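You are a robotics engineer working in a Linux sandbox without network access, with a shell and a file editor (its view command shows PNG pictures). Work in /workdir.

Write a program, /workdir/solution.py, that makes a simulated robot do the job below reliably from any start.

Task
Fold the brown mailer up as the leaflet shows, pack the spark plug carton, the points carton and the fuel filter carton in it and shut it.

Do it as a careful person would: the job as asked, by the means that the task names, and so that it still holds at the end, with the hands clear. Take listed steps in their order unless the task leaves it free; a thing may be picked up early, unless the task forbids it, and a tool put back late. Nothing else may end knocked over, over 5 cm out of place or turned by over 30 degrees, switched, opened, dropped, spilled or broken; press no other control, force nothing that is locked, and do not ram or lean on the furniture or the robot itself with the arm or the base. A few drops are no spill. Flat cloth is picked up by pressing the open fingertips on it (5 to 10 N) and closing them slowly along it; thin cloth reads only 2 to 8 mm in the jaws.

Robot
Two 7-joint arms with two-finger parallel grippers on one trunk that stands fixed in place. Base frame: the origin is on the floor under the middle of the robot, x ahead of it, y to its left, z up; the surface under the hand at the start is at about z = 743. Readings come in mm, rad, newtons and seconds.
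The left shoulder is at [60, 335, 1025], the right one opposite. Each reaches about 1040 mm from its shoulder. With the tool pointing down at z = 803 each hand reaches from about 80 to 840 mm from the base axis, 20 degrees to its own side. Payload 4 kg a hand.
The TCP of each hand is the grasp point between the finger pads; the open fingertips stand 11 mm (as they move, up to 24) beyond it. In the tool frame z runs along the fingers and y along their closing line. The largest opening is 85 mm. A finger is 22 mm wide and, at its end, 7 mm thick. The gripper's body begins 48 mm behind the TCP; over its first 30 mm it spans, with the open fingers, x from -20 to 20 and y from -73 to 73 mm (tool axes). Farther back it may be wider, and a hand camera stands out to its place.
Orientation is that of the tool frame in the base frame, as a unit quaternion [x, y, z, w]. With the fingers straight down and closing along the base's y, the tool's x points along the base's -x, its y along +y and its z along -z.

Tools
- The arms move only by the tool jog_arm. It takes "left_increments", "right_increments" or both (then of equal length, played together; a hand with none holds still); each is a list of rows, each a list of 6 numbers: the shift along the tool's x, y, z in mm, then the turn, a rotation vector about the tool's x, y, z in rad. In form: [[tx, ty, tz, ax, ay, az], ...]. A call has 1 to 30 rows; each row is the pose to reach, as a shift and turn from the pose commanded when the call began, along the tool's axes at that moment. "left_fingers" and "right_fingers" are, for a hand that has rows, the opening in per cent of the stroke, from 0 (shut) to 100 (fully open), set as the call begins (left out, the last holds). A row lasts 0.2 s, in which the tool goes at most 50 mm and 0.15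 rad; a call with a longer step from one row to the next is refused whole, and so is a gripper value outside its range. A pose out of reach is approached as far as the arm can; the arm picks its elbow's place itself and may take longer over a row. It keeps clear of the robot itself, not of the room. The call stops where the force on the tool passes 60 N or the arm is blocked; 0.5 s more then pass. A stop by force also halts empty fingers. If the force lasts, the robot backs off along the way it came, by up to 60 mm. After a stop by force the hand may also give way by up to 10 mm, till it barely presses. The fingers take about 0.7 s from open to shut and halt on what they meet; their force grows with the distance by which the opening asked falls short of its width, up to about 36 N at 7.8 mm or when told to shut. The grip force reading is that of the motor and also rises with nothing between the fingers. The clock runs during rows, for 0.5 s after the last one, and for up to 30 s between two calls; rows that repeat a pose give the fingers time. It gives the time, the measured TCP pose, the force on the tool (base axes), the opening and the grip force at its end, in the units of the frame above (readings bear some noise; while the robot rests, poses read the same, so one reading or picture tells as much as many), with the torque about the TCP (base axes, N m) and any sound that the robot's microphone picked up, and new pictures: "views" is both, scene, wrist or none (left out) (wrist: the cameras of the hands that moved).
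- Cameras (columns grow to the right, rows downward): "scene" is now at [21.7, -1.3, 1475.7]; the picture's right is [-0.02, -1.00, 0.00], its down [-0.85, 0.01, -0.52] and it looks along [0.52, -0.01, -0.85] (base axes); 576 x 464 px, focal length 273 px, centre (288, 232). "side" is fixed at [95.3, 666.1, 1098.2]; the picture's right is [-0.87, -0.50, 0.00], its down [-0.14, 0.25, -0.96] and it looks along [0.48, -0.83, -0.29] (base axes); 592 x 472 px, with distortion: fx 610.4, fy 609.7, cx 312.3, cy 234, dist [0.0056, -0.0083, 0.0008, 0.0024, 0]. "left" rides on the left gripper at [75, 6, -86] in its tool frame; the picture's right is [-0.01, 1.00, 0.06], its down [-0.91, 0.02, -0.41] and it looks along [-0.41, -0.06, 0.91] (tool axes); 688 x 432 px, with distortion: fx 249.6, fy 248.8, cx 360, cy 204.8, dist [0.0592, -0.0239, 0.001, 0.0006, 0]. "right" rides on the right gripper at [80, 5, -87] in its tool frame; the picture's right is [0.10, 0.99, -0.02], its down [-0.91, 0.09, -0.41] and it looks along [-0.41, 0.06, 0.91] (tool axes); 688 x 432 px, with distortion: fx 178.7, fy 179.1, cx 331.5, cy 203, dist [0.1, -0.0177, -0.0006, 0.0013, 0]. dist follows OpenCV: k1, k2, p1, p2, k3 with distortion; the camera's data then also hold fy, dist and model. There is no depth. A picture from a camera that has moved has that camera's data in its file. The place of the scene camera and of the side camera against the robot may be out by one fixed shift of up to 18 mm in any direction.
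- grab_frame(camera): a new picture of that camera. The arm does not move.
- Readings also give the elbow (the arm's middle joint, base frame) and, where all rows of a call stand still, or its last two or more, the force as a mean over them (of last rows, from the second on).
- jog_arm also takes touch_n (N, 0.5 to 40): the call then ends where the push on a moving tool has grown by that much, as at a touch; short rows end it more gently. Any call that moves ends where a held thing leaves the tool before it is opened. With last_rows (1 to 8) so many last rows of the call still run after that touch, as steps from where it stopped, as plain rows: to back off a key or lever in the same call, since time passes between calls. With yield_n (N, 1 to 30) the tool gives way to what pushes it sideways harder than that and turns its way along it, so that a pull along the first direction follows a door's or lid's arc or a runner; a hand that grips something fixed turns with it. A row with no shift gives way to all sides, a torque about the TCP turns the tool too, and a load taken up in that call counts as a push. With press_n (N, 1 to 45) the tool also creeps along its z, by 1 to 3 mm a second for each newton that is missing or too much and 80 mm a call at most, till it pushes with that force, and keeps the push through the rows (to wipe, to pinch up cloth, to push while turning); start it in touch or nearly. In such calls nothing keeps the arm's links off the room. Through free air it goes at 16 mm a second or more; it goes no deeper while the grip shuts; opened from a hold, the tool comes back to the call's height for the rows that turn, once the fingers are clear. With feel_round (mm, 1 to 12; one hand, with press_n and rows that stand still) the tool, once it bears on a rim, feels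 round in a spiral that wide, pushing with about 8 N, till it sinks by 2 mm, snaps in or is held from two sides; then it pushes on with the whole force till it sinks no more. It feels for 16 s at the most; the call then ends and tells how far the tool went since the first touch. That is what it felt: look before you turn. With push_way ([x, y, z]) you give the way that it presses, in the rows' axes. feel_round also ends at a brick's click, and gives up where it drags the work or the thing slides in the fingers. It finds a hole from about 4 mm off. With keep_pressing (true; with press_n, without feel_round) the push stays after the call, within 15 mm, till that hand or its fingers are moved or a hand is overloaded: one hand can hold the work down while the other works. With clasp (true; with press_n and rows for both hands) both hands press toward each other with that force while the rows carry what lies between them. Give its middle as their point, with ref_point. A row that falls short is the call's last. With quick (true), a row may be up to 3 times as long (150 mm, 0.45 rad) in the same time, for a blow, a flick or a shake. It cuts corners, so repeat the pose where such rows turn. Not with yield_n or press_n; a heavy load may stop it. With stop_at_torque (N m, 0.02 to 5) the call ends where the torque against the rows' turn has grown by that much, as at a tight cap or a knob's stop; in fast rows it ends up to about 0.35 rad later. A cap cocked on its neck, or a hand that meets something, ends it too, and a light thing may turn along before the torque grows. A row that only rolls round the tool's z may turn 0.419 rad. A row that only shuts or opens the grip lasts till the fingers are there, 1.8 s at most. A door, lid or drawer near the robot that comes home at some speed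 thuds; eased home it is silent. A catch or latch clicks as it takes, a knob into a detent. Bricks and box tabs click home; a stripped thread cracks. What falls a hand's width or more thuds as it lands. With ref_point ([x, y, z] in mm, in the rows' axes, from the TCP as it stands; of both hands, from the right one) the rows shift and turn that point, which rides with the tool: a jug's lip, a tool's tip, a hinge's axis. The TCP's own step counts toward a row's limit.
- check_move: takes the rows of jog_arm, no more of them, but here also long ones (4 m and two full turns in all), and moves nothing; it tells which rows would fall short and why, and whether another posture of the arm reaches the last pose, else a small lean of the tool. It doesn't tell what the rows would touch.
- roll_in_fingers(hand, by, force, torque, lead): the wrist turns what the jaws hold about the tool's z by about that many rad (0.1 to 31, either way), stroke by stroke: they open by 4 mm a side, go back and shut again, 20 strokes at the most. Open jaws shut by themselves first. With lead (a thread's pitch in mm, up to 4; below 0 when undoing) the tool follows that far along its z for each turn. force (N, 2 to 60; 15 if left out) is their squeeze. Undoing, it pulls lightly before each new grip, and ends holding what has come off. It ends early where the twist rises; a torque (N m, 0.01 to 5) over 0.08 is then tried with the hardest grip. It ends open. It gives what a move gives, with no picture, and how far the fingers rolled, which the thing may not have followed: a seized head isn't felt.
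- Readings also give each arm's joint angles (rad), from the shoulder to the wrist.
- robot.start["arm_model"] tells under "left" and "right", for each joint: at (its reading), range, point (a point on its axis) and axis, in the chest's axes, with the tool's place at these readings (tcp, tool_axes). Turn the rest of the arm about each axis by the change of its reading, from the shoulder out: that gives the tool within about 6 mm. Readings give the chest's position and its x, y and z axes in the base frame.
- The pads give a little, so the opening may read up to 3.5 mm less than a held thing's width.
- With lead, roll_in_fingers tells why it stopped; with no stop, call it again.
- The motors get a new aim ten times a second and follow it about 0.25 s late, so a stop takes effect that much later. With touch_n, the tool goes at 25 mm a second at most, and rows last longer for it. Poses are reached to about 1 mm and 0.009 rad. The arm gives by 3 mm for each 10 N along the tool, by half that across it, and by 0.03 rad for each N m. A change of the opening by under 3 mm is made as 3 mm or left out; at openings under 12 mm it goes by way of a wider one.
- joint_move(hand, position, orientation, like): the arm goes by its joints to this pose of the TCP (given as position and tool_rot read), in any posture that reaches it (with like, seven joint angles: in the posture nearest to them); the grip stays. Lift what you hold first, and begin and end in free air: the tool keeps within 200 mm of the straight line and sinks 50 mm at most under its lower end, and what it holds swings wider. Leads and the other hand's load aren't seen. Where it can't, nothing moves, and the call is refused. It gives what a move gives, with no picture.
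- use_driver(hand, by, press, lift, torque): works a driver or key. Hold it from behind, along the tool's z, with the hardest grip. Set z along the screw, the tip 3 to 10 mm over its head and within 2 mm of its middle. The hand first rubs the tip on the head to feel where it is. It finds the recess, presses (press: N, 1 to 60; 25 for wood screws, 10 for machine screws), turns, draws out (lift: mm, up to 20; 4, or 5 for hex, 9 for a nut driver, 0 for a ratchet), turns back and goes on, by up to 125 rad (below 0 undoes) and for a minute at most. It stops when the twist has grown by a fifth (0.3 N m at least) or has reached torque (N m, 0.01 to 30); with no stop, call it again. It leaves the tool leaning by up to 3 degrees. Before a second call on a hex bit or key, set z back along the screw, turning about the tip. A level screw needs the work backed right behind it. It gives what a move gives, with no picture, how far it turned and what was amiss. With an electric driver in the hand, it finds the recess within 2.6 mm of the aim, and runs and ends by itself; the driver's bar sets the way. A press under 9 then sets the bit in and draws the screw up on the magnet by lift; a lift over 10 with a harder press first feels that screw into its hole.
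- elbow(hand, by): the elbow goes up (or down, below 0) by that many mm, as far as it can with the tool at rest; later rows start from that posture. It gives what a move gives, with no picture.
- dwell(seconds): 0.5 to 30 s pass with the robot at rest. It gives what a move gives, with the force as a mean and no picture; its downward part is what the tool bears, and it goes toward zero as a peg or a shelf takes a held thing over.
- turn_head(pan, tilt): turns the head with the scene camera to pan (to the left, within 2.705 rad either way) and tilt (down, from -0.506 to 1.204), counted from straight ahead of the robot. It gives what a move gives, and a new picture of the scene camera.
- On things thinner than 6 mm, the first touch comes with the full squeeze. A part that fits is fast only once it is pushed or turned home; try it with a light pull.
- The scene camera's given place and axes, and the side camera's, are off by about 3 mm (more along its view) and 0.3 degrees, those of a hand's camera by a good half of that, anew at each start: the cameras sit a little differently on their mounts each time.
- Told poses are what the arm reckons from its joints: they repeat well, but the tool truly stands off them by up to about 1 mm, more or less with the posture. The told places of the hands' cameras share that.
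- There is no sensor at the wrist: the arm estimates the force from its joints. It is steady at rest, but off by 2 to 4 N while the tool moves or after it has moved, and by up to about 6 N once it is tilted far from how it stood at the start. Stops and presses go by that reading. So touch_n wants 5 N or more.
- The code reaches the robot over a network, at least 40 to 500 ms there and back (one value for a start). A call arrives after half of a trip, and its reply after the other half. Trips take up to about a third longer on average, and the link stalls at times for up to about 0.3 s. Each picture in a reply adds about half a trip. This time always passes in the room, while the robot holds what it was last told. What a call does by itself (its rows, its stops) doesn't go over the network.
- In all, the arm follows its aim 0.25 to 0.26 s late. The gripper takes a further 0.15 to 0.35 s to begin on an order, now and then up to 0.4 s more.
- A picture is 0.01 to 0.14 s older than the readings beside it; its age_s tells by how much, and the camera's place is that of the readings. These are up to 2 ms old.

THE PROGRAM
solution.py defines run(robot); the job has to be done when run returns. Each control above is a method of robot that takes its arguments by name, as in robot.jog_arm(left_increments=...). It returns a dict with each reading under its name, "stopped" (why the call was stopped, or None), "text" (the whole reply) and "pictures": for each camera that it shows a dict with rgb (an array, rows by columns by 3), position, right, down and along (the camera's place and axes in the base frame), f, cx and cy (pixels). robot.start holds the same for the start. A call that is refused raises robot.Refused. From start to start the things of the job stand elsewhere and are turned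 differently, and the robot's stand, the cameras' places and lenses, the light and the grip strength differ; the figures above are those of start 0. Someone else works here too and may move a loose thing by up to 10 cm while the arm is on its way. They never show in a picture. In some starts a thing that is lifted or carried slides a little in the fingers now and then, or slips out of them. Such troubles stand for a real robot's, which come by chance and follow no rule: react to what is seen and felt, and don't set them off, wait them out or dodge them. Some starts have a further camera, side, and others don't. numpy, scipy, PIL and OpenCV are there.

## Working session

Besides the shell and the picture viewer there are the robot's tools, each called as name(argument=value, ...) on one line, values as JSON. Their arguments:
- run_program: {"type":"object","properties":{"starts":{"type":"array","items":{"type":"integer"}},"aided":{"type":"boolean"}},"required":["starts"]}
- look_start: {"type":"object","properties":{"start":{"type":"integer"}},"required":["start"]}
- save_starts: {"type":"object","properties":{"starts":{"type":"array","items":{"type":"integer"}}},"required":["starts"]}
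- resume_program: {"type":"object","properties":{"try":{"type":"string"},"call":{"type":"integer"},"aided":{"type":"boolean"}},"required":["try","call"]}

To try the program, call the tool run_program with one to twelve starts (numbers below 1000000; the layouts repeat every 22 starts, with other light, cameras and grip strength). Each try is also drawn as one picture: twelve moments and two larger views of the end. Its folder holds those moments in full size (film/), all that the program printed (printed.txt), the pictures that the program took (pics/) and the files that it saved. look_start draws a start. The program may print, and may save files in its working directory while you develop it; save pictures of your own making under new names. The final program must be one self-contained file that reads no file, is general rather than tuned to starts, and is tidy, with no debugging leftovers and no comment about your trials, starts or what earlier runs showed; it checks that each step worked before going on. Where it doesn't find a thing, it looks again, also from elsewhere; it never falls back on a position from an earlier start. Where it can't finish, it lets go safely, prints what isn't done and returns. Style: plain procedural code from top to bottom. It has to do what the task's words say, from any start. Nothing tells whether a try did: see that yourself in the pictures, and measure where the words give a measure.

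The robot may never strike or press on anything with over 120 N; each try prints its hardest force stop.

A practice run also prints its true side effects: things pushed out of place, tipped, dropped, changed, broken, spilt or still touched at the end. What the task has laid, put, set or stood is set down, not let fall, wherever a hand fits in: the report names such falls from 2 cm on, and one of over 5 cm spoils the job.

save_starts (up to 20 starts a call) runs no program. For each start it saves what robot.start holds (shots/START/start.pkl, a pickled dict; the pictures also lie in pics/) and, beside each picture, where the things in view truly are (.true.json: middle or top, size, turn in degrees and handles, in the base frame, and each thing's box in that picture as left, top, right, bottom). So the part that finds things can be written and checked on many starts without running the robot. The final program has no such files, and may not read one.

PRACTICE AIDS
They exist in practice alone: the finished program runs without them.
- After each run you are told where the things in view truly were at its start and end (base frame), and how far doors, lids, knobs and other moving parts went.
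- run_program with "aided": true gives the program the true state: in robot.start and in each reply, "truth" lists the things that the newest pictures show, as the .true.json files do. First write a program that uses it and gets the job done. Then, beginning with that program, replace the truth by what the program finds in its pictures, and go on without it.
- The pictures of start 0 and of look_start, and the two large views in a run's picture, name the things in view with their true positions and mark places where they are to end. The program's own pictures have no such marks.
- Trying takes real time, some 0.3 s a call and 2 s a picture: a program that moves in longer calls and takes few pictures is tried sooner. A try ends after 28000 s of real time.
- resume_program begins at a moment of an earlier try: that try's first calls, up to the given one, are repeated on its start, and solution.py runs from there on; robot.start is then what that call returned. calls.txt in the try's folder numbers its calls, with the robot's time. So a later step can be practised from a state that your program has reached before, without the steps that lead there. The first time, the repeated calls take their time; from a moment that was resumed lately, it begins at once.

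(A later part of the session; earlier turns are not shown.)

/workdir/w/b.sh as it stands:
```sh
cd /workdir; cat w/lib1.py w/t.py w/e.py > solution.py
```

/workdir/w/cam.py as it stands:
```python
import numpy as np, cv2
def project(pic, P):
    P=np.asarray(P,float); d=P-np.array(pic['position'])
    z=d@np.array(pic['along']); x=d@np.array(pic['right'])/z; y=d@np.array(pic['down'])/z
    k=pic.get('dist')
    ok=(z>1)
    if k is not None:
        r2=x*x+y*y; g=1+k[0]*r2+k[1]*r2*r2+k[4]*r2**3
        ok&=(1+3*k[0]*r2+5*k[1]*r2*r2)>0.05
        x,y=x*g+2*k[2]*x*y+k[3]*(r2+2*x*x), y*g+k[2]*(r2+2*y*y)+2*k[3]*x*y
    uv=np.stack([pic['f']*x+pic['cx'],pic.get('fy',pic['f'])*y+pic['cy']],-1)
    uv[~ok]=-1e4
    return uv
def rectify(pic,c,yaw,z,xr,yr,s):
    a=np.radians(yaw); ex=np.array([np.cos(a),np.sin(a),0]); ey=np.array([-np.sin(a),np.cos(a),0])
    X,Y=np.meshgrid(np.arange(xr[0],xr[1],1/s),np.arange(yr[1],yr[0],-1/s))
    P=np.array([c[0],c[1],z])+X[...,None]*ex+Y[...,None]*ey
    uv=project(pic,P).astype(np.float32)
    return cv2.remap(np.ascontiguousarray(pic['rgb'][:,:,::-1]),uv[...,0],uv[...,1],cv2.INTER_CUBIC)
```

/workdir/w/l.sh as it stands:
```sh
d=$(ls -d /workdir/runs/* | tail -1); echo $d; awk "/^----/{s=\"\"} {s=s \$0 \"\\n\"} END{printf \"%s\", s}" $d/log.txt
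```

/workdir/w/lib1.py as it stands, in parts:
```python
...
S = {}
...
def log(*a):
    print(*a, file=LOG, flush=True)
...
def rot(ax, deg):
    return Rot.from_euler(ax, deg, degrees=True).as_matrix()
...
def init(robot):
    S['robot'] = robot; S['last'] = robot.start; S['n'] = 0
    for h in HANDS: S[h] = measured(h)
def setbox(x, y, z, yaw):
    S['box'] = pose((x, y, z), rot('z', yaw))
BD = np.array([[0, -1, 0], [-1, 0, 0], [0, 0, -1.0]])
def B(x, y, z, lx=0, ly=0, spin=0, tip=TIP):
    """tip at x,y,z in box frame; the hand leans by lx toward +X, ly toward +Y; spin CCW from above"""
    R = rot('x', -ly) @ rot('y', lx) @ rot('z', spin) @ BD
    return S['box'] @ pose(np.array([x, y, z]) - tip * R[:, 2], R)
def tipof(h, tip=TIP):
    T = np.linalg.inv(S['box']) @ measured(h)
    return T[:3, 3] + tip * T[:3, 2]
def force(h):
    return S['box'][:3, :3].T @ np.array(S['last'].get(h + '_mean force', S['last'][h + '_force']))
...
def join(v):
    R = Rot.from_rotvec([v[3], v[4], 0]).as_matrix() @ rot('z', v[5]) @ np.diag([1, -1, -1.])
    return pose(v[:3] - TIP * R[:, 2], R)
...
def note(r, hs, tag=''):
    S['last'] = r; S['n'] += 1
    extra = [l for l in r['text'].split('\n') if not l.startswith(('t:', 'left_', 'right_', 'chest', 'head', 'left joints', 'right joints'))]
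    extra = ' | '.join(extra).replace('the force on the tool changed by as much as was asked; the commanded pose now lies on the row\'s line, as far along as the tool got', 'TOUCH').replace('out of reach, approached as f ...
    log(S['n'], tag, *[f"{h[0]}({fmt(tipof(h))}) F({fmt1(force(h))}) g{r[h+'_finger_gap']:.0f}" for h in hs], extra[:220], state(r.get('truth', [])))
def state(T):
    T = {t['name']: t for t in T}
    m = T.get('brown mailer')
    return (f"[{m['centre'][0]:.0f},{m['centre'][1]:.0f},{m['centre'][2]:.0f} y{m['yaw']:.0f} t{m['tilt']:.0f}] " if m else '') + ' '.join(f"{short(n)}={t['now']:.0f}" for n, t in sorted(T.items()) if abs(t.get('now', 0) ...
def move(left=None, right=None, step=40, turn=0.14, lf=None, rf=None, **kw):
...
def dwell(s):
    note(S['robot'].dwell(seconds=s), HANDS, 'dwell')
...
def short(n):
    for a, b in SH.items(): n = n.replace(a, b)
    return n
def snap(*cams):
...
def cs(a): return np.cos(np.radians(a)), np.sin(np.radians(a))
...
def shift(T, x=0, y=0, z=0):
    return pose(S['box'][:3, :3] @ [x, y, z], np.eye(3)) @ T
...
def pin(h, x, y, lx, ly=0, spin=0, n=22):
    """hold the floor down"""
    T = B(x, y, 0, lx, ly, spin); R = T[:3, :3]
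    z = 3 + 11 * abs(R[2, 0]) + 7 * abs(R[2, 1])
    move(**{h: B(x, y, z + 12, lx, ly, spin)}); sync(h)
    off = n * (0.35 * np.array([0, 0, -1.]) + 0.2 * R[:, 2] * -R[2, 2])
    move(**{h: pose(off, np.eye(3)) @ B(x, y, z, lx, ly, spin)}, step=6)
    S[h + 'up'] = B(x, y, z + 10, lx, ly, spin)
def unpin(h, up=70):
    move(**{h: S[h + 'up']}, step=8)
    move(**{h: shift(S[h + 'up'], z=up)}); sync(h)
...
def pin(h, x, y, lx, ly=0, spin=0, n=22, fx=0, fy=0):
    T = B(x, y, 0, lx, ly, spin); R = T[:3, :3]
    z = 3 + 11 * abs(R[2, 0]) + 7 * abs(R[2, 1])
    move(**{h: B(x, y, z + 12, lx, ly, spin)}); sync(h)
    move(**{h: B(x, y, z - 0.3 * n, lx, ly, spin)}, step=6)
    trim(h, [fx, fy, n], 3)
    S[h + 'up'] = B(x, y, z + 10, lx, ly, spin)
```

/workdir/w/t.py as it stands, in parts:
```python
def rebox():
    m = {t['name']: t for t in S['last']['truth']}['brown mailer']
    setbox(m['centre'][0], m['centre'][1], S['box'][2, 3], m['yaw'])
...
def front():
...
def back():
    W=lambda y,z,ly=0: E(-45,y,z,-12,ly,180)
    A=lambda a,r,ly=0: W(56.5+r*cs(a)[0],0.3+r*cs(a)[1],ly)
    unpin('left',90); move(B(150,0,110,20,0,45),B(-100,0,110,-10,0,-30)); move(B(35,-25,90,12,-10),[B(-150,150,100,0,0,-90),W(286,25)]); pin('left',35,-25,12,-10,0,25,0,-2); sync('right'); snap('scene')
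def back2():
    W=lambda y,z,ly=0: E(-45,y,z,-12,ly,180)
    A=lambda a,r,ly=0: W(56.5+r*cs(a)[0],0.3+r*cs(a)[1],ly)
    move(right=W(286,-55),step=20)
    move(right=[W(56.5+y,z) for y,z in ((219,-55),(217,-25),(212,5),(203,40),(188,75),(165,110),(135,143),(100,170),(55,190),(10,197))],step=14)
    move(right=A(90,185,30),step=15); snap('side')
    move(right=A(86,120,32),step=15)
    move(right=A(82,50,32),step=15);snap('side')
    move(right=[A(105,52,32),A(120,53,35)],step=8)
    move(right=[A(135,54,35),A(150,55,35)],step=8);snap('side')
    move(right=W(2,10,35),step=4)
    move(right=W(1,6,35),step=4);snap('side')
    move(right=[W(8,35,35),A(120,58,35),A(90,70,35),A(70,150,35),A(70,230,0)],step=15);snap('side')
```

View /workdir/w/a.png

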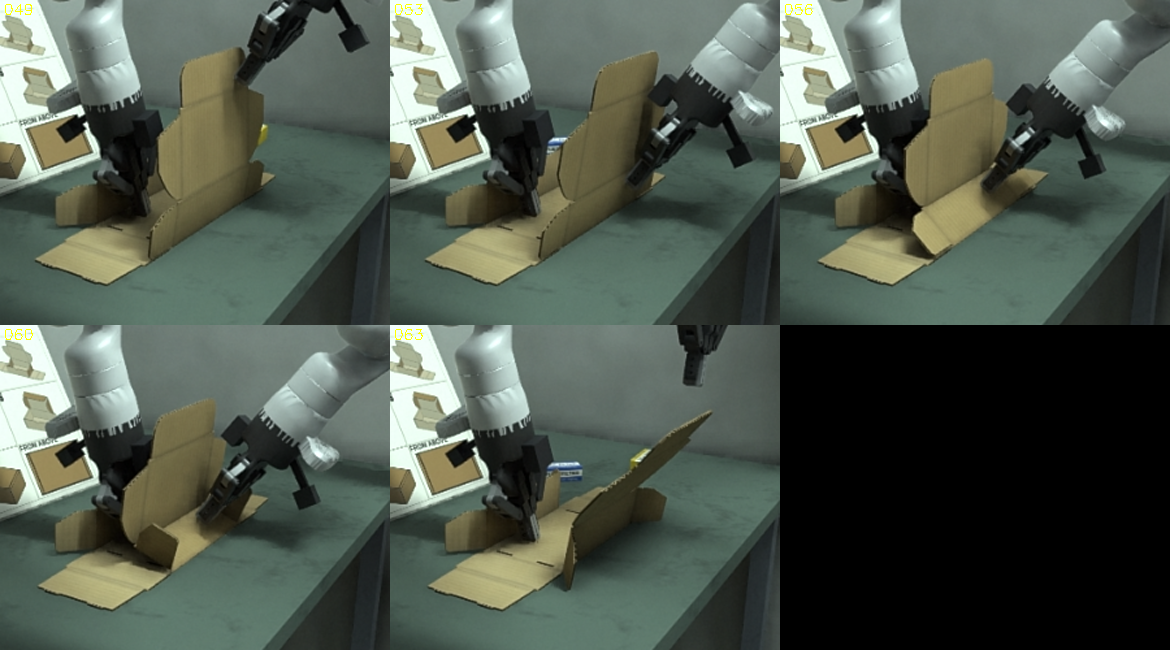

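```bash
cd /workdir
cat >> w/lib1.py <<'E'
TIPPTS = np.array([(x, y, z) for x in (-11, 11) for y, z in ((-7, 0), (7, 0), (-13, -7), (13, -7))], float)
def against(p, n, lx, ly, spin, zlow=None):
    """shut fingertip behind the plane through p that it pushes along n"""
    R = rot('x', -ly) @ rot('y', lx) @ rot('z', spin) @ BD
    Q = TIPPTS @ R.T; n = np.array(n, float)
    c = np.array(p, float) - n * (Q @ n).max()
    if zlow is not None: c[2] = zlow - Q[:, 2].min()
    return B(*c, lx, ly, spin)
def trim(h, f, n=2, most=99):
    for i in range(n):
        d = force(h) - f
        if np.abs(d).max() < 2.5: break
        d = d * [0.65, 0.65, 0.55]
        move(**{h: shift(S[h], *(d * min(1, most / np.linalg.norm(d))))}, step=6)
E
python - <<'E'
s=open('/workdir/w/t.py').read()
a=s.index("    move(right=A(90,185,30)")
s=s[:a]+"""    move(right=[A(90,185,30),A(86,120,32),A(84,52,32)],step=15)
    move(right=[A(100,52,32),A(115,52,32),A(128,52,32)],step=8)
    move(right=[W(17,35,32),W(11,26,32)],step=5)
    trim('right',[0,4,40],5,10); dwell(4)
    p=tipof('right')
    move(right=[B(*p,-12,32,180),A(125,55,32),A(90,55,32),A(50,55,32),W(200,40,32),W(260,130,10),W(260,230,0)],step=15);rebox()
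def side(sx): return ('left','right') if sx>0 else ('right','left')
def ear(sx,sy,over=170):
    h=side(sx)[0]
    def P(a,z=5):
        c,s=cs(a); u=np.array([sx*c,-sy*s,0]); n=np.array([-sx*s,-sy*c,0])
        lx=np.interp(a,[30,130],[45,12]); ly=np.interp(a,[30,130],[0,22])
        return against(np.array([95*sx,56.5*sy,0])+34*u-1.5*n,n,sx*lx,-sy*ly,90*sx,z)
    T=P(-75)
    move(**{h:[shift(T,x=sx*60,z=70),shift(T,x=sx*60,y=sy*22,z=10),shift(T,y=sy*22),T]})
    for A in ((-60,-45,-30),(-15,0,15,30),(45,60,75,90),(105,120,135),(150,160,over)):
        move(**{h:[P(a) for a in A]},step=10)
    dwell(2)
    move(**{h:[P(150),P(130,15),P(120,70)]},step=15)
def ears(sx):
    h,o=side(sx)
    move(**{o:B(-30*sx,0,80,-30*sx,0,-90*sx),h:B(190*sx,0,90,45*sx,0,90*sx)}); pin(o,-30*sx,0,-30*sx,0,-90*sx,35); snap('scene')
    ear(sx,1); move(**{h:B(190*sx,0,90,45*sx,0,90*sx)}); ear(sx,-1); snap('side')
    move(**{h:B(190*sx,0,90,45*sx,0,90*sx)}); unpin(o); rebox()
"""
open('/workdir/w/t.py','w').write(s)
E
cat > w/e.py <<'E'
def run(robot):
    init(robot); setbox(0,0,736,0); rebox()
    front(); back(); log('----'); back2()
    move(right=[B(-200,230,230,0,0,-130),B(-200,0,120,-20,0,-90)]); unpin('left'); rebox()
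    ears(1)
E
sed -i "s/12,-10,0,25,0,-2/12,-10,0,32,0,-3/" w/t.py; sh w/b.sh
```

```text
(no output)
```

resume_program(try="012_start4", call=9, aided=true)

```text
start 4: the program ran to its end; ended at 99 s after 39 calls; force stops 0; side effects: spares box is still touched; picture: runs/020_start4/film.png
truly, at the start (base frame, mm): brown mailer middle [565.0, 68.0, 737.0], turned 99.0 degrees; spark plug carton middle [593.0, -357.0, 748.0], turned 99.0 degrees; brown mailer inside top [561.0, 67.0, 739.0], turned 99.0 degrees; points carton middle [671.0, 442.0, 748.0], turned 66.0 degrees; fuel filter carton middle [680.0, -217.0, 748.0], turned -134.0 degrees; brown mailer right wall top middle [540.0, 225.0, 737.0], turned to 0.0 degrees (shut 90.0, open 0.0); brown mailer right inner wall middle [535.0, 257.0, 737.0], turned to 0.0 degrees (shut 90.0, open 0.0); brown mailer right back ear middle [463.0, 173.0, 737.0], turned to 0.0 degrees (shut 90.0, open 0.0); brown mailer right outer wall middle [545.0, 193.0, 737.0], turned to -0.0 degrees (shut 90.0, open 0.0); brown mailer left inner wall middle [595.0, -122.0, 737.0], turned to 0.0 degrees (shut 90.0, open 0.0); brown mailer right lid wing middle [380.0, 148.0, 737.0], turned to 0.0 degrees (shut 90.0, open 0.0); brown mailer right front ear middle [629.0, 199.0, 737.0], turned to -0.0 degrees (shut 90.0, open 0.0); brown mailer left wall top middle [590.0, -90.0, 737.0], turned to 0.0 degrees (shut 90.0, open 0.0); brown mailer back wall middle [480.0, 54.0, 737.0], turned to -0.0 degrees (shut 90.0, open 0.0); brown mailer left outer wall middle [585.0, -58.0, 737.0], turned to -0.0 degrees (shut 90.0, open 0.0); brown mailer lid middle [397.0, 41.0, 737.0], turned to -0.0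 degrees (shut 90.0, open 0.0)
truly, at the end (base frame, mm): brown mailer middle [538.0, 8.0, 737.0], turned 91.0 degrees; spark plug carton middle [593.0, -357.0, 748.0], turned 99.0 degrees; brown mailer inside top [534.0, 8.0, 739.0], turned 91.0 degrees; points carton middle [671.0, 442.0, 748.0], turned 66.0 degrees; fuel filter carton middle [680.0, -217.0, 748.0], turned -134.0 degrees; brown mailer front wall middle [594.0, 8.0, 766.0], turned to 92.2 degrees (shut 90.0, open 0.0); brown mailer right front ear middle [609.0, 122.0, 766.0], turned to -41.8 degrees (shut 90.0, open 0.0); brown mailer back wall middle [479.0, 7.0, 766.0], turned to 85.6 degrees (shut 90.0, open 0.0); brown mailer right outer wall middle [537.0, 135.0, 737.0], turned to 0.0 degrees (shut 90.0, open 0.0); brown mailer right back ear middle [464.0, 122.0, 764.0], turned to -35.2 degrees (shut 90.0, open 0.0); brown mailer right wall top middle [537.0, 167.0, 737.0], turned to 0.1 degrees (shut 90.0, open 0.0); brown mailer lid middle [442.0, 7.0, 838.0], turned to -35.1 degrees (shut 90.0, open 0.0); brown mailer left front ear middle [611.0, -105.0, 766.0], turned to -41.8 degrees (shut 90.0, open 0.0); brown mailer right inner wall middle [536.0, 199.0, 737.0], turned to -0.0 degrees (shut 90.0, open 0.0); brown mailer right lid wing middle [441.0, 115.0, 838.0], turned to 0.0 degrees (shut 90.0, open 0.0); brown mailer left outer wall middle [539.0, -120.0, 737.0], turned to 0.0 degrees (shut 90.0, open 0.0)
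truly, parts that move: brown mailer right wall top turns from 90 (shut) to 0 (open) degrees: 0 at the start, 0 to 0.1 on the way, 0.1 at the end; brown mailer right inner wall turns from 90 (shut) to 0 (open) degrees: 0 at the start, 0 to 0 on the way, -0 at the end; brown mailer right back ear turns from 90 (shut) to 0 (open) degrees: 0 at the start, -69 to 0 on the way, -35.2 at the end; brown mailer right outer wall turns from 90 (shut) to 0 (open) degrees: -0 at the start, -0 to -0 on the way, 0 at the end; brown mailer left inner wall turns from 90 (shut) to 0 (open) degrees: 0 at the start, 0 to 0 on the way, -0 at the end; brown mailer right lid wing turns from 90 (shut) to 0 (open) degrees: 0 at the start, 0 to 0 on the way, 0 at the end; brown mailer right front ear turns from 90 (shut) to 0 (open) degrees: -0 at the start, -77.7 to -0 on the way, -41.8 at the end; brown mailer left wall top turns from 90 (shut) to 0 (open) degrees: 0 at the start, 0 to 0.1 on the way, 0.1 at the end
```

```bash
cd /workdir && sh w/l.sh
```

```text
/workdir/runs/020_start4
----
25  r(-44,296,-55) F(0.2,0.5,1.3) g0  [537,9,737 y90 t0] front=92 Lfe=-42 Rfe=-42
26  r(-46,101,194) F(-0.3,1.7,-0.2) g0  [538,9,737 y91 t0] back=72 front=92 lid=12 Rfe=-42 tuck=4
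27  r(-46,79,198) F(-0.8,1.9,1.8) g0  [538,9,737 y91 t0] back=79 front=92 lid=11 Rfe=-42 tuck=4
28  r(-46,73,46) F(-0.0,2.6,2.2) g0  [538,9,737 y91 t0] back=83 front=92 Rfe=-42 tuck=1
29  r(-45,38,39) F(-0.9,9.4,8.1) g0  [538,9,737 y91 t0] back=122 front=92 lid=-22 Rfe=-42
30  r(-45,25,28) F(-2.7,12.3,16.3) g0  [538,9,737 y91 t0] back=142 front=92 Lbe=-13 lid=-53 Rbe=-13 Rfe=-42
31  r(-45,23,25) F(-2.7,6.1,23.8) g0  [538,9,737 y91 t0] back=146 front=92 Lbe=-24 lid=-59 Rbe=-24 Rfe=-42
32  r(-45,22,23) F(-3.5,5.7,37.6) g0  [538,9,737 y91 t0] back=148 front=92 Lbe=-30 lid=-62 Rbe=-30 Rfe=-42
33  r(-45,22,23) F(-0.3,3.4,38.1) g0  [538,9,737 y91 t0] back=149 front=92 Lbe=-36 lid=-63 Rbe=-36 Rfe=-42
34 dwell l(35,-26,4) F(0.2,-4.4,29.0) g0 r(-45,20,19) F(1.4,-0.3,32.0) g0  [538,9,737 y91 t0] back=158 front=92 Lbe=-69 lid=-75 Rbe=-69 Rfe=-42
35  r(-44,272,186) F(1.5,0.3,0.6) g0  [538,9,737 y91 t0] back=86 front=92 Lfe=-42 lid=-35 Rbe=-35 Rfe=-42 tuck=1
36  r(-45,272,230) F(0.6,1.4,1.7) g0  [538,9,737 y91 t0] back=86 front=92 Lfe=-42 lid=-35 Rbe=-35 Rfe=-42 tuck=1
37  r(-152,241,234) F(-1.0,0.4,0.8) g0 the right upper arm leant on something, up to 74 N | hardest press of base, trunk or arm so far: 74 N | stops so far: 1 | stopped in row 7 (right hand): the arm was blocked (upper arm on something outside); the commanded [538,8,737 y91 t0] back=86 front=92 Lfe=-42 lid=-35 Rbe=-35 Rfe=-42
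    39 side scene [538,8,737 y91 t0] back=86 front=92 Lbe=-35 Lfe=-42 lid=-35 Rbe=-35 Rfe=-42
```

View /workdir/runs/020_start4/pics/064_scene.png

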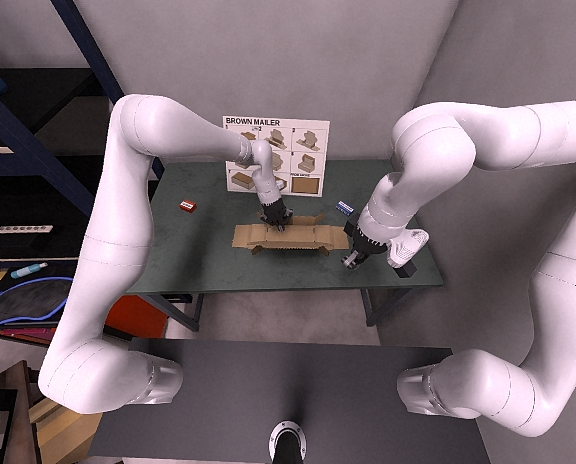

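```bash
cd /workdir && ls runs/020_start4/pics; python -c "
import pickle
M=pickle.load(open('shots/0/start.pkl','rb'))['arm_model']
for h in M:
    if h in ('left','right'): print(h,M[h]['range'],M[h]['at'])
"; sed -n 44,46p runs/020_start4/calls.txt
```

```text
045_scene.json
045_scene.png
063_side.json
063_side.png
064_scene.json
064_scene.png
left [[-3.05433, 3.05433], [-2.19911, 2.19911], [-3.05433, 3.05433], [0.03491, 2.53073], [-3.05433, 3.05433], [-2.04204, 2.04204], [-3.05433, 3.05433]] [-0.07487, 0.57631, -0.74927, 1.36171, 0.39008, 1.35228, 2.4658]
right [[-3.05433, 3.05433], [-2.19911, 2.19911], [-3.05433, 3.05433], [0.03491, 2.53073], [-3.05433, 3.05433], [-2.04204, 2.04204], [-3.05433, 3.05433]] [-0.68906, 0.38851, -1.06692, 1.60745, 0.34627, 1.35158, 2.71818]
44 94.6 s jog_arm
45 95.8 s jog_arm
46 98.6 s jog_arm
```

```bash
cd /workdir
python - <<'E'
s=open('/workdir/w/t.py').read()
s=s.replace("trim('right',[0,4,40],5,10); dwell(4)","""trim('right',[0,4,42],5,10)
    for i in range(4):
        dwell(2); z=tipof('right')[2]; trim('right',[0,4,42],1,8)
        if z<19.5: break
    dwell(4)""")
s=s.replace("A(50,55,32),W(200,40,32),W(260,130,10),W(260,230,0)]","A(50,55,32),W(150,35,32),B(-190,160,35,-30,15,200),B(-200,100,45,-45,0,-90)]")
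s=s.replace("""    move(**{o:B(-30*sx,0,80,-30*sx,0,-90*sx),h:B(190*sx,0,90,45*sx,0,90*sx)}); pin""","""    move(**{o:B(-30*sx,0,80,-30*sx,0,-90*sx)}); pin""")
open('/workdir/w/t.py','w').write(s)
s=open('/workdir/w/lib1.py').read()
s=s.replace(""" g{r[h+'_finger_gap']:.0f}\"""",""" g{r[h+'_finger_gap']:.0f}\" + (f" EL{r[h+'_elbow'][1]:.0f}" if abs(r[h+'_elbow'][1]) > 400 else '')""")
s=s.replace("""' '.join(f"{short(n)}={t['now']:.0f}" for n, t in sorted(T.items()) if abs(t.get('now', 0)) > 0.6)""","""changed(T)""")
s=s.replace("def state(T):","""SEEN = {}
def changed(T):
    out = [(n, t['now']) for n, t in sorted(T.items()) if abs(t.get('now', 0) - SEEN.get(n, 0)) > 0.9]
    SEEN.update(out)
    return ' '.join(f"{short(n)}={v:.0f}" for n, v in out)
def state(T):""")
open('/workdir/w/lib1.py','w').write(s)
E
cat > w/e.py <<'E'
def run(robot):
    init(robot); setbox(0,0,736,0); rebox()
    front(); back(); log('----'); back2()
    unpin('left'); rebox()
    ears(-1); ears(1)
E
sh w/b.sh
```

```text
(no output)
```

resume_program(try="012_start4", call=9, aided=true)

```text
start 4: the program ran to its end; ended at 99 s after 41 calls; force stops 0; side effects: spares box is still touched; picture: runs/021_start4/film.png
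truly, at the start (base frame, mm): brown mailer middle [565.0, 68.0, 737.0], turned 99.0 degrees; spark plug carton middle [593.0, -357.0, 748.0], turned 99.0 degrees; brown mailer inside top [561.0, 67.0, 739.0], turned 99.0 degrees; points carton middle [671.0, 442.0, 748.0], turned 66.0 degrees; fuel filter carton middle [680.0, -217.0, 748.0], turned -134.0 degrees; brown mailer right wall top middle [540.0, 225.0, 737.0], turned to 0.0 degrees (shut 90.0, open 0.0); brown mailer right inner wall middle [535.0, 257.0, 737.0], turned to 0.0 degrees (shut 90.0, open 0.0); brown mailer right back ear middle [463.0, 173.0, 737.0], turned to 0.0 degrees (shut 90.0, open 0.0); brown mailer right outer wall middle [545.0, 193.0, 737.0], turned to -0.0 degrees (shut 90.0, open 0.0); brown mailer left inner wall middle [595.0, -122.0, 737.0], turned to 0.0 degrees (shut 90.0, open 0.0); brown mailer right lid wing middle [380.0, 148.0, 737.0], turned to 0.0 degrees (shut 90.0, open 0.0); brown mailer right front ear middle [629.0, 199.0, 737.0], turned to -0.0 degrees (shut 90.0, open 0.0); brown mailer left wall top middle [590.0, -90.0, 737.0], turned to 0.0 degrees (shut 90.0, open 0.0); brown mailer back wall middle [480.0, 54.0, 737.0], turned to -0.0 degrees (shut 90.0, open 0.0); brown mailer left outer wall middle [585.0, -58.0, 737.0], turned to -0.0 degrees (shut 90.0, open 0.0); brown mailer lid middle [397.0, 41.0, 737.0], turned to -0.0 degrees (shut 90.0, open 0.0)
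truly, at the end (base frame, mm): brown mailer middle [537.0, 9.0, 737.0], turned 91.0 degrees; spark plug carton middle [593.0, -357.0, 748.0], turned 99.0 degrees; brown mailer inside top [533.0, 9.0, 739.0], turned 91.0 degrees; points carton middle [671.0, 442.0, 748.0], turned 66.0 degrees; fuel filter carton middle [680.0, -217.0, 748.0], turned -134.0 degrees; brown mailer front wall middle [593.0, 10.0, 766.0], turned to 92.2 degrees (shut 90.0, open 0.0); brown mailer right front ear middle [608.0, 123.0, 766.0], turned to -41.9 degrees (shut 90.0, open 0.0); brown mailer back wall middle [481.0, 8.0, 766.0], turned to 91.1 degrees (shut 90.0, open 0.0); brown mailer left lid wing middle [449.0, -100.0, 839.0], turned to 0.0 degrees (shut 90.0, open 0.0); brown mailer right outer wall middle [536.0, 136.0, 737.0], turned to 0.0 degrees (shut 90.0, open 0.0); brown mailer left back ear middle [465.0, -105.0, 765.0], turned to -44.3 degrees (shut 90.0, open 0.0); brown mailer right back ear middle [463.0, 121.0, 765.0], turned to -44.3 degrees (shut 90.0, open 0.0); brown mailer right wall top middle [535.0, 169.0, 737.0], turned to 0.1 degrees (shut 90.0, open 0.0); brown mailer lid middle [448.0, 8.0, 839.0], turned to -38.8 degrees (shut 90.0, open 0.0); brown mailer tuck flap middle [400.0, 7.0, 903.0], turned to 1.2 degrees (shut 90.0, open 0.0); brown mailer right inner wall middle [535.0, 201.0, 737.0], turned to -0.0 degrees (shut 90.0, open 0.0)
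truly, parts that move: brown mailer right wall top turns from 90 (shut) to 0 (open) degrees: 0 at the start, 0 to 0.1 on the way, 0.1 at the end; brown mailer right inner wall turns from 90 (shut) to 0 (open) degrees: 0 at the start, 0 to 0 on the way, -0 at the end; brown mailer right back ear turns from 90 (shut) to 0 (open) degrees: 0 at the start, -78.4 to 0 on the way, -44.3 at the end; brown mailer right outer wall turns from 90 (shut) to 0 (open) degrees: -0 at the start, -0 to -0 on the way, 0 at the end; brown mailer left inner wall turns from 90 (shut) to 0 (open) degrees: 0 at the start, 0 to 0 on the way, -0 at the end; brown mailer right lid wing turns from 90 (shut) to 0 (open) degrees: 0 at the start, 0 to 0 on the way, 0 at the end; brown mailer right front ear turns from 90 (shut) to 0 (open) degrees: -0 at the start, -77.8 to -0 on the way, -41.9 at the end; brown mailer left wall top turns from 90 (shut) to 0 (open) degrees: 0 at the start, 0 to 0.1 on the way, 0.1 at the end
```

```bash
cd /workdir && sh w/l.sh
```

```text
/workdir/runs/021_start4
----
25  r(-45,297,-55) F(-0.7,0.1,1.8) g0  [537,9,737 y90 t0] 
26  r(-45,100,194) F(0.5,2.3,1.8) g0  [537,9,737 y91 t0] back=72 lid=12 tuck=5
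27  r(-44,77,198) F(-0.6,1.1,1.4) g0  [537,9,737 y91 t0] back=79 lid=11 tuck=4
28  r(-44,74,46) F(0.9,2.3,1.4) g0  [537,9,737 y91 t0] back=82 lid=1 tuck=1
29  r(-44,38,38) F(-0.5,8.9,8.1) g0  [537,9,737 y91 t0] back=123 lid=-23
30  r(-44,25,27) F(-3.3,12.3,17.3) g0  [537,9,737 y91 t0] back=142 Lbe=-14 lid=-54 Rbe=-14
31  r(-43,23,25) F(-1.2,6.1,25.2) g0  [537,9,737 y91 t0] back=146 Lbe=-25 lid=-58 Rbe=-25
32  r(-44,22,23) F(-2.1,5.8,37.9) g0  [537,9,737 y91 t0] back=148 Lbe=-32 lid=-62 Rbe=-32
33  r(-43,22,22) F(-0.3,3.4,39.2) g0  [537,9,737 y91 t0] back=150 Lbe=-40 lid=-65 Rbe=-40
34  r(-44,20,20) F(0.9,1.2,35.7) g0  [537,9,737 y91 t0] back=157 Lbe=-62 lid=-73 Rbe=-62
35  r(-43,19,18) F(-0.7,5.2,39.4) g0  [537,9,737 y91 t0] back=160 Lbe=-76 lid=-77 Rbe=-76
36 dwell l(35,-26,4) F(0.6,-3.7,31.0) g0 r(-43,19,18) F(-0.6,5.2,39.2) g0  [537,9,737 y91 t0] Lbe=-77 Rbe=-77
37  r(-43,19,17) F(-1.0,5.0,41.3) g0  [537,9,737 y91 t0] 
38 dwell l(35,-26,4) F(0.6,-3.7,31.0) g0 r(-43,19,17) F(-1.0,4.8,41.3) g0  [537,9,737 y91 t0] Lbe=-78 Rbe=-78
39  r(-88,158,32) F(0.9,1.1,1.1) g0 right hand SHORT: row 18 (row 18: joint 4 at its end (1 is at the shoulder); short by 10.0 mm and 0.035 rad) [537,9,737 y91 t0] back=91 Lbe=-44 lid=-39 Rbe=-44
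    41 side scene [537,9,737 y91 t0] 
```

```bash
cd /workdir && python - <<'E'
s=open('/workdir/w/t.py').read()
s=s.replace("A(50,55,32),W(150,35,32),B(-190,160,35,-30,15,200),B(-200,100,45,-45,0,-90)]","B(-45,115,30,0,32,180),B(-175,105,30,0,22,180),B(-200,100,30,-15,5,215),B(-200,100,45,-45,0,-90)]")
s=s.replace("    move(**{h:[shift(T,x=sx*60,z=70),shift","    move(**{h:[shift(T,x=sx*80,z=40),shift").replace("B(190*sx,0,90,45*sx","B(190*sx,0,60,45*sx")
open('/workdir/w/t.py','w').write(s)
E
sh w/b.sh
```

```text
(no output)
```

resume_program(try="012_start4", call=9, aided=true)

```text
start 4: the program ran to its end; ended at 100 s after 40 calls; force stops 0; side effects: spares box is still touched; picture: runs/022_start4/film.png
truly, at the start (base frame, mm): brown mailer middle [565.0, 68.0, 737.0], turned 99.0 degrees; spark plug carton middle [593.0, -357.0, 748.0], turned 99.0 degrees; brown mailer inside top [561.0, 67.0, 739.0], turned 99.0 degrees; points carton middle [671.0, 442.0, 748.0], turned 66.0 degrees; fuel filter carton middle [680.0, -217.0, 748.0], turned -134.0 degrees; brown mailer right wall top middle [540.0, 225.0, 737.0], turned to 0.0 degrees (shut 90.0, open 0.0); brown mailer right inner wall middle [535.0, 257.0, 737.0], turned to 0.0 degrees (shut 90.0, open 0.0); brown mailer right back ear middle [463.0, 173.0, 737.0], turned to 0.0 degrees (shut 90.0, open 0.0); brown mailer right outer wall middle [545.0, 193.0, 737.0], turned to -0.0 degrees (shut 90.0, open 0.0); brown mailer left inner wall middle [595.0, -122.0, 737.0], turned to 0.0 degrees (shut 90.0, open 0.0); brown mailer right lid wing middle [380.0, 148.0, 737.0], turned to 0.0 degrees (shut 90.0, open 0.0); brown mailer right front ear middle [629.0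, 199.0, 737.0], turned to -0.0 degrees (shut 90.0, open 0.0); brown mailer left wall top middle [590.0, -90.0, 737.0], turned to 0.0 degrees (shut 90.0, open 0.0); brown mailer back wall middle [480.0, 54.0, 737.0], turned to -0.0 degrees (shut 90.0, open 0.0); brown mailer left outer wall middle [585.0, -58.0, 737.0], turned to -0.0 degrees (shut 90.0, open 0.0); brown mailer lid middle [397.0, 41.0, 737.0], turned to -0.0 degrees (shut 90.0, open 0.0)
truly, at the end (base frame, mm): brown mailer middle [538.0, 8.0, 737.0], turned 91.0 degrees; spark plug carton middle [593.0, -357.0, 748.0], turned 99.0 degrees; brown mailer inside top [534.0, 8.0, 739.0], turned 91.0 degrees; points carton middle [671.0, 442.0, 748.0], turned 66.0 degrees; fuel filter carton middle [680.0, -217.0, 748.0], turned -134.0 degrees; brown mailer front wall middle [593.0, 9.0, 766.0], turned to 92.2 degrees (shut 90.0, open 0.0); brown mailer right front ear middle [608.0, 123.0, 766.0], turned to -41.9 degrees (shut 90.0, open 0.0); brown mailer back wall middle [481.0, 8.0, 766.0], turned to 90.8 degrees (shut 90.0, open 0.0); brown mailer right outer wall middle [536.0, 136.0, 737.0], turned to 0.0 degrees (shut 90.0, open 0.0); brown mailer left back ear middle [465.0, -105.0, 765.0], turned to -44.3 degrees (shut 90.0, open 0.0); brown mailer left lid wing middle [449.0, -101.0, 840.0], turned to 0.0 degrees (shut 90.0, open 0.0); brown mailer left inner wall middle [540.0, -183.0, 737.0], turned to -0.0 degrees (shut 90.0, open 0.0); brown mailer right back ear middle [463.0, 120.0, 765.0], turned to -44.3 degrees (shut 90.0, open 0.0); brown mailer right wall top middle [536.0, 168.0, 737.0], turned to 0.1 degrees (shut 90.0, open 0.0); brown mailer left wall top middle [539.0,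 -152.0, 737.0], turned to 0.1 degrees (shut 90.0, open 0.0); brown mailer left outer wall middle [539.0, -119.0, 737.0], turned to 0.0 degrees (shut 90.0, open 0.0)
truly, parts that move: brown mailer right wall top turns from 90 (shut) to 0 (open) degrees: 0 at the start, 0 to 0.1 on the way, 0.1 at the end; brown mailer right inner wall turns from 90 (shut) to 0 (open) degrees: 0 at the start, 0 to 0 on the way, -0 at the end; brown mailer right back ear turns from 90 (shut) to 0 (open) degrees: 0 at the start, -78.6 to 0 on the way, -44.3 at the end; brown mailer right outer wall turns from 90 (shut) to 0 (open) degrees: -0 at the start, -0 to -0 on the way, 0 at the end; brown mailer left inner wall turns from 90 (shut) to 0 (open) degrees: 0 at the start, 0 to 0 on the way, -0 at the end; brown mailer right lid wing turns from 90 (shut) to 0 (open) degrees: 0 at the start, 0 to 0 on the way, 0 at the end; brown mailer right front ear turns from 90 (shut) to 0 (open) degrees: -0 at the start, -77.8 to -0 on the way, -41.9 at the end; brown mailer left wall top turns from 90 (shut) to 0 (open) degrees: 0 at the start, 0 to 0.1 on the way, 0.1 at the end
```

```bash
cd /workdir && sh w/l.sh | tail -n +17
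```

```text
38  r(-198,101,32) F(1.3,0.3,0.7) g0 EL-459 the right upper arm leant on something, up to 28 N | stops so far: 1 | stopped in row 26 (right hand): the arm was blocked (upper arm on something outside); the commanded pose is now the measured one [538,8,737 y91 t0] back=91 Lbe=-44 Rbe=-44
    40 side scene [538,8,737 y91 t0] lid=-38
```

```bash
cd /workdir && python - <<'E'
import pickle,numpy as np,cv2,sys
sys.path.insert(0,'w')
from cam import *
ims=[]
for s in range(40):
    d=pickle.load(open(f'shots/{s}/start.pkl','rb'))
    if s<24: print(s,np.round(d['right_elbow']),np.round(d['right_position']),np.round(d['right_joint angles'][:3],2),'|',np.round(d['left_elbow']),np.round(d['left_position']),np.round(d['left_joint angles'][:3],2))
    if s in (0,1,2,4,5,6):
        p=d['pictures']['scene']; im=np.ascontiguousarray(p['rgb'][:,:,::-1])
        for y in (-500,-600,-700):
            uv=project(p,[[400,y,0],[900,y,0]]).astype(int); cv2.line(im,tuple(map(int,uv[0])),tuple(map(int,uv[1])),(0,255,255),1)
        ims.append(cv2.resize(im,(500,400)))
cv2.imwrite('w/a.png',np.vstack([np.hstack(ims[:3]),np.hstack(ims[3:])]))
E
```

```text
0 [ 173. -435. 1416.] [ 451. -303. 1041.] [-0.69  0.39 -1.07] | [ 285.  354. 1380.] [ 520.  156. 1005.] [-0.08  0.58 -0.75]
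1 [ 248. -161. 1361.] [ 483. -360.  990.] [0.77 0.63 1.4 ] | [ 201.  296. 1420.] [ 448.  105. 1076.] [ 0.28  0.36 -0.37]
2 [ 212. -513. 1372.] [ 476. -342. 1050.] [-0.84  0.61 -1.4 ] | [ 245.  262. 1396.] [457.  52. 986.] [ 0.38  0.49 -0.36]
3 [ 186. -457. 1406.] [ 454. -297. 1064.] [-0.74  0.45 -1.24] | [ 271.  363. 1388.] [ 514.  174. 1015.] [-0.12  0.54 -0.75]
4 [ 315. -458. 1334.] [ 577. -291.  971.] [-0.44  0.76 -1.  ] | [ 240.  395. 1400.] [491. 232. 994.] [-0.31  0.48 -0.8 ]
5 [ 289. -352. 1377.] [ 520. -158.  978.] [-0.07  0.59 -0.72] | [ 213.  365. 1415.] [482. 250. 990.] [-0.18  0.39 -0.52]
6 [ 251. -422. 1388.] [ 495. -224. 1061.] [-0.41  0.54 -1.1 ] | [ 215.  484. 1385.] [ 460.  289. 1046.] [-0.73  0.56 -1.36]
7 [ 206. -247. 1411.] [ 468. -417. 1067.] [0.57 0.39 1.16] | [ 171.  230. 1418.] [ 377.   -6. 1082.] [ 0.77  0.36 -0.07]
8 [ 279. -365. 1383.] [ 506. -557.  971.] [-0.13  0.55  0.56] | [ 198.  263. 1417.] [ 376.   16. 1027.] [ 0.49  0.38 -0.42]
9 [ 202. -256. 1414.] [ 450. -436. 1036.] [0.54 0.38 1.14] | [ 167.  232. 1420.] [ 376.   10. 1034.] [ 0.78  0.35 -0.02]
10 [ 252. -196. 1375.] [ 517. -354. 1003.] [0.65 0.58 1.16] | [ 300.  284. 1368.] [536.  88. 994.] [ 0.21  0.62 -0.48]
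11 [ 288. -344. 1379.] [ 522. -149.  992.] [-0.03  0.58 -0.69] | [ 238.  251. 1398.] [ 528.  339. 1003.] [0.45 0.47 0.73]
12 [ 249. -221. 1385.] [ 515. -385. 1036.] [0.56 0.53 1.14] | [ 263.  363. 1392.] [ 514.  178. 1040.] [-0.13  0.52 -0.76]
13 [ 259. -476. 1366.] [ 481. -254. 1035.] [-0.59  0.64 -1.35] | [ 270.  363. 1388.] [ 516.  172. 1038.] [-0.12  0.54 -0.79]
14 [ 250. -486. 1366.] [ 474. -266. 1038.] [-0.64  0.64 -1.4 ] | [ 261.  382. 1391.] [ 508.  193. 1034.] [-0.22  0.53 -0.86]
15 [ 215. -380. 1413.] [ 487. -240. 1029.] [-0.27  0.41 -0.7 ] | [ 187.  364. 1424.] [ 478.  259. 1056.] [-0.21  0.33 -0.53]
16 [ 258. -472. 1368.] [ 517. -317.  968.] [-0.59  0.63 -1.02] | [ 288.  343. 1378.] [521. 154. 976.] [-0.03  0.58 -0.66]
17 [ 188. -443. 1409.] [ 460. -290. 1057.] [-0.67  0.43 -1.14] | [ 179.  338. 1428.] [ 433.  155. 1081.] [-0.01  0.3  -0.61]
18 [ 261. -364. 1393.] [ 512. -182. 1028.] [-0.13  0.52 -0.74] | [ 271.  405. 1381.] [ 504.  203. 1013.] [-0.3   0.57 -0.98]
19 [ 224. -396. 1407.] [ 490. -235. 1053.] [-0.34  0.44 -0.86] | [ 289.  359. 1377.] [519. 162. 981.] [-0.09  0.59 -0.75]
20 [ 285. -483. 1346.] [ 550. -319.  992.] [-0.56  0.72 -1.11] | [ 268.  383. 1387.] [ 509.  189. 1019.] [-0.21  0.55 -0.86]
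21 [ 246. -403. 1395.] [ 490. -234.  983.] [-0.34  0.5  -0.85] | [ 232.  392. 1404.] [ 493.  228. 1027.] [-0.3   0.46 -0.82]
22 [ 240. -396. 1399.] [ 491. -232.  994.] [-0.31  0.48 -0.82] | [ 206.  300. 1418.] [ 449.  101. 1083.] [ 0.25  0.37 -0.43]
23 [ 237. -212. 1388.] [ 500. -378. 1032.] [0.63 0.52 1.2 ] | [ 286.  330. 1379.] [ 526.  134. 1016.] [ 0.03  0.58 -0.65]
```

View /workdir/w/a.png

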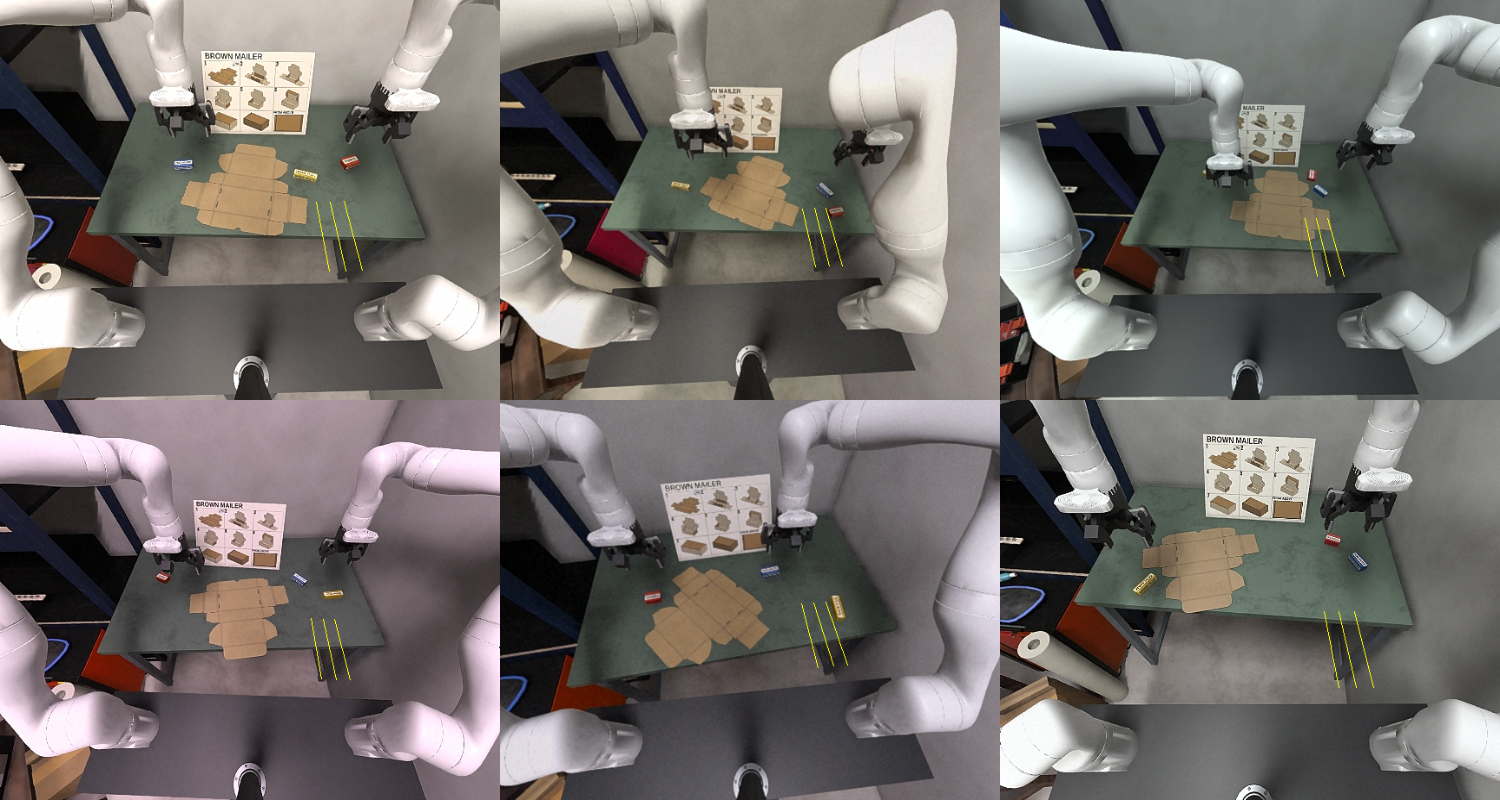

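```bash
cd /workdir
python - <<'E'
s=open('/workdir/w/t.py').read()
s=s.replace("B(-175,105,30,0,22,180),B(-200,100,30,-15,5,215),B(-200,100,45,-45,0,-90)]","B(-175,105,30,0,22,175),B(-250,60,40,0,0,165),B(-250,60,50,0,0,-80)]")
open('/workdir/w/t.py','w').write(s)
s=open('/workdir/w/lib1.py').read()
s=s.replace("""if abs(r[h+'_elbow'][1]) > 400 else '')""","""if abs(r[h+'_elbow'][1]) > 350 else '') + (f" J7={r[h+'_joint angles'][6]:.1f}" if abs(r[h+'_joint angles'][6]) > 2.4 else '')""")
open('/workdir/w/lib1.py','w').write(s)
E
sh w/b.sh
```

```text
(no output)
```

resume_program(try="012_start4", call=9, aided=true)

```text
start 4: the program ran to its end; ended at 120 s after 51 calls; force stops 0; side effects: spares box is still touched; picture: runs/023_start4/film.png
truly, at the start (base frame, mm): brown mailer middle [565.0, 68.0, 737.0], turned 99.0 degrees; spark plug carton middle [593.0, -357.0, 748.0], turned 99.0 degrees; brown mailer inside top [561.0, 67.0, 739.0], turned 99.0 degrees; points carton middle [671.0, 442.0, 748.0], turned 66.0 degrees; fuel filter carton middle [680.0, -217.0, 748.0], turned -134.0 degrees; brown mailer right wall top middle [540.0, 225.0, 737.0], turned to 0.0 degrees (shut 90.0, open 0.0); brown mailer right inner wall middle [535.0, 257.0, 737.0], turned to 0.0 degrees (shut 90.0, open 0.0); brown mailer right back ear middle [463.0, 173.0, 737.0], turned to 0.0 degrees (shut 90.0, open 0.0); brown mailer right outer wall middle [545.0, 193.0, 737.0], turned to -0.0 degrees (shut 90.0, open 0.0); brown mailer left inner wall middle [595.0, -122.0, 737.0], turned to 0.0 degrees (shut 90.0, open 0.0); brown mailer right lid wing middle [380.0, 148.0, 737.0], turned to 0.0 degrees (shut 90.0, open 0.0); brown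 mailer right front ear middle [629.0, 199.0, 737.0], turned to -0.0 degrees (shut 90.0, open 0.0); brown mailer left wall top middle [590.0, -90.0, 737.0], turned to 0.0 degrees (shut 90.0, open 0.0); brown mailer back wall middle [480.0, 54.0, 737.0], turned to -0.0 degrees (shut 90.0, open 0.0); brown mailer left outer wall middle [585.0, -58.0, 737.0], turned to -0.0 degrees (shut 90.0, open 0.0); brown mailer lid middle [397.0, 41.0, 737.0], turned to -0.0 degrees (shut 90.0, open 0.0)
truly, at the end (base frame, mm): brown mailer middle [537.0, 9.0, 737.0], turned 91.0 degrees; spark plug carton middle [593.0, -357.0, 748.0], turned 99.0 degrees; brown mailer inside top [533.0, 9.0, 739.0], turned 91.0 degrees; points carton middle [671.0, 442.0, 748.0], turned 66.0 degrees; fuel filter carton middle [680.0, -217.0, 748.0], turned -134.0 degrees; brown mailer left back ear middle [465.0, -105.0, 765.0], turned to -44.5 degrees (shut 90.0, open 0.0); brown mailer front wall middle [592.0, 10.0, 766.0], turned to 92.3 degrees (shut 90.0, open 0.0); brown mailer back wall middle [480.0, 8.0, 766.0], turned to 90.5 degrees (shut 90.0, open 0.0); brown mailer left lid wing middle [448.0, -101.0, 840.0], turned to 0.8 degrees (shut 90.0, open 0.0); brown mailer right outer wall middle [535.0, 136.0, 737.0], turned to 0.0 degrees (shut 90.0, open 0.0); brown mailer right front ear middle [607.0, 123.0, 766.0], turned to -42.0 degrees (shut 90.0, open 0.0); brown mailer right back ear middle [461.0, 120.0, 765.0], turned to -44.5 degrees (shut 90.0, open 0.0); brown mailer right wall top middle [534.0, 169.0, 737.0], turned to 0.1 degrees (shut 90.0, open 0.0); brown mailer left wall top middle [539.0, -151.0, 737.0], turned to 0.1 degrees (shut 90.0, open 0.0); brown mailer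 lid middle [447.0, 8.0, 839.0], turned to -38.2 degrees (shut 90.0, open 0.0); brown mailer left inner wall middle [539.0, -183.0, 737.0], turned to -0.0 degrees (shut 90.0, open 0.0)
truly, parts that move: brown mailer right wall top turns from 90 (shut) to 0 (open) degrees: 0 at the start, 0 to 0.1 on the way, 0.1 at the end; brown mailer right inner wall turns from 90 (shut) to 0 (open) degrees: 0 at the start, 0 to 0 on the way, -0 at the end; brown mailer right back ear turns from 90 (shut) to 0 (open) degrees: 0 at the start, -78.6 to 0 on the way, -44.5 at the end; brown mailer right outer wall turns from 90 (shut) to 0 (open) degrees: -0 at the start, -0 to -0 on the way, 0 at the end; brown mailer left inner wall turns from 90 (shut) to 0 (open) degrees: 0 at the start, 0 to 0 on the way, -0 at the end; brown mailer right lid wing turns from 90 (shut) to 0 (open) degrees: 0 at the start, 0 to 0 on the way, 0 at the end; brown mailer right front ear turns from 90 (shut) to 0 (open) degrees: -0 at the start, -78.1 to -0 on the way, -42 at the end; brown mailer left wall top turns from 90 (shut) to 0 (open) degrees: 0 at the start, 0 to 0.1 on the way, 0.1 at the end
```

```bash
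cd /workdir && sh w/l.sh | tail -n +16
```

```text
38 dwell l(35,-26,4) F(0.7,-3.3,31.0) g0 r(-44,19,17) F(-0.4,4.8,41.7) g0  [538,9,737 y91 t0] 
39  r(-251,60,42) F(1.2,0.0,0.4) g0 EL-425  [538,9,737 y91 t0] back=91 Lbe=-44 lid=-38 Rbe=-44
40  r(-250,60,51) F(-0.2,0.5,-0.6) g0  [538,9,737 y91 t0] 
41  l(34,-24,16) F(0.5,-1.0,-0.3) g0  [536,10,737 y91 t0] 
42  l(34,-24,87) F(0.4,0.8,0.2) g0  [536,10,737 y91 t0] 
43  l(30,1,79) F(0.8,-1.4,1.1) g0  [536,10,737 y91 t0] 
44  l(30,-0,19) F(2.2,-1.7,0.4) g0  [536,10,737 y91 t0] 
45  l(30,-0,8) F(5.0,2.6,17.5) g0  [536,10,737 y91 t0] 
46  l(30,-0,8) F(3.2,4.2,33.3) g0  [536,10,737 y91 t0] 
47  l(30,0,8) F(0.3,-0.0,33.2) g0  [536,10,737 y91 t0] 
    48 scene [536,10,737 y91 t0] 
49  r(-148,109,36) F(0.2,0.8,0.4) g0 EL-455 the right upper arm leant on something, up to 70 N | hardest press of base, trunk or arm so far: 69 N | stops so far: 1 | stopped in row 9 (right hand): the arm was blocked (upper arm on something outside); the commanded [537,9,737 y91 t0] 
    51 side scene [537,9,737 y91 t0] 
```

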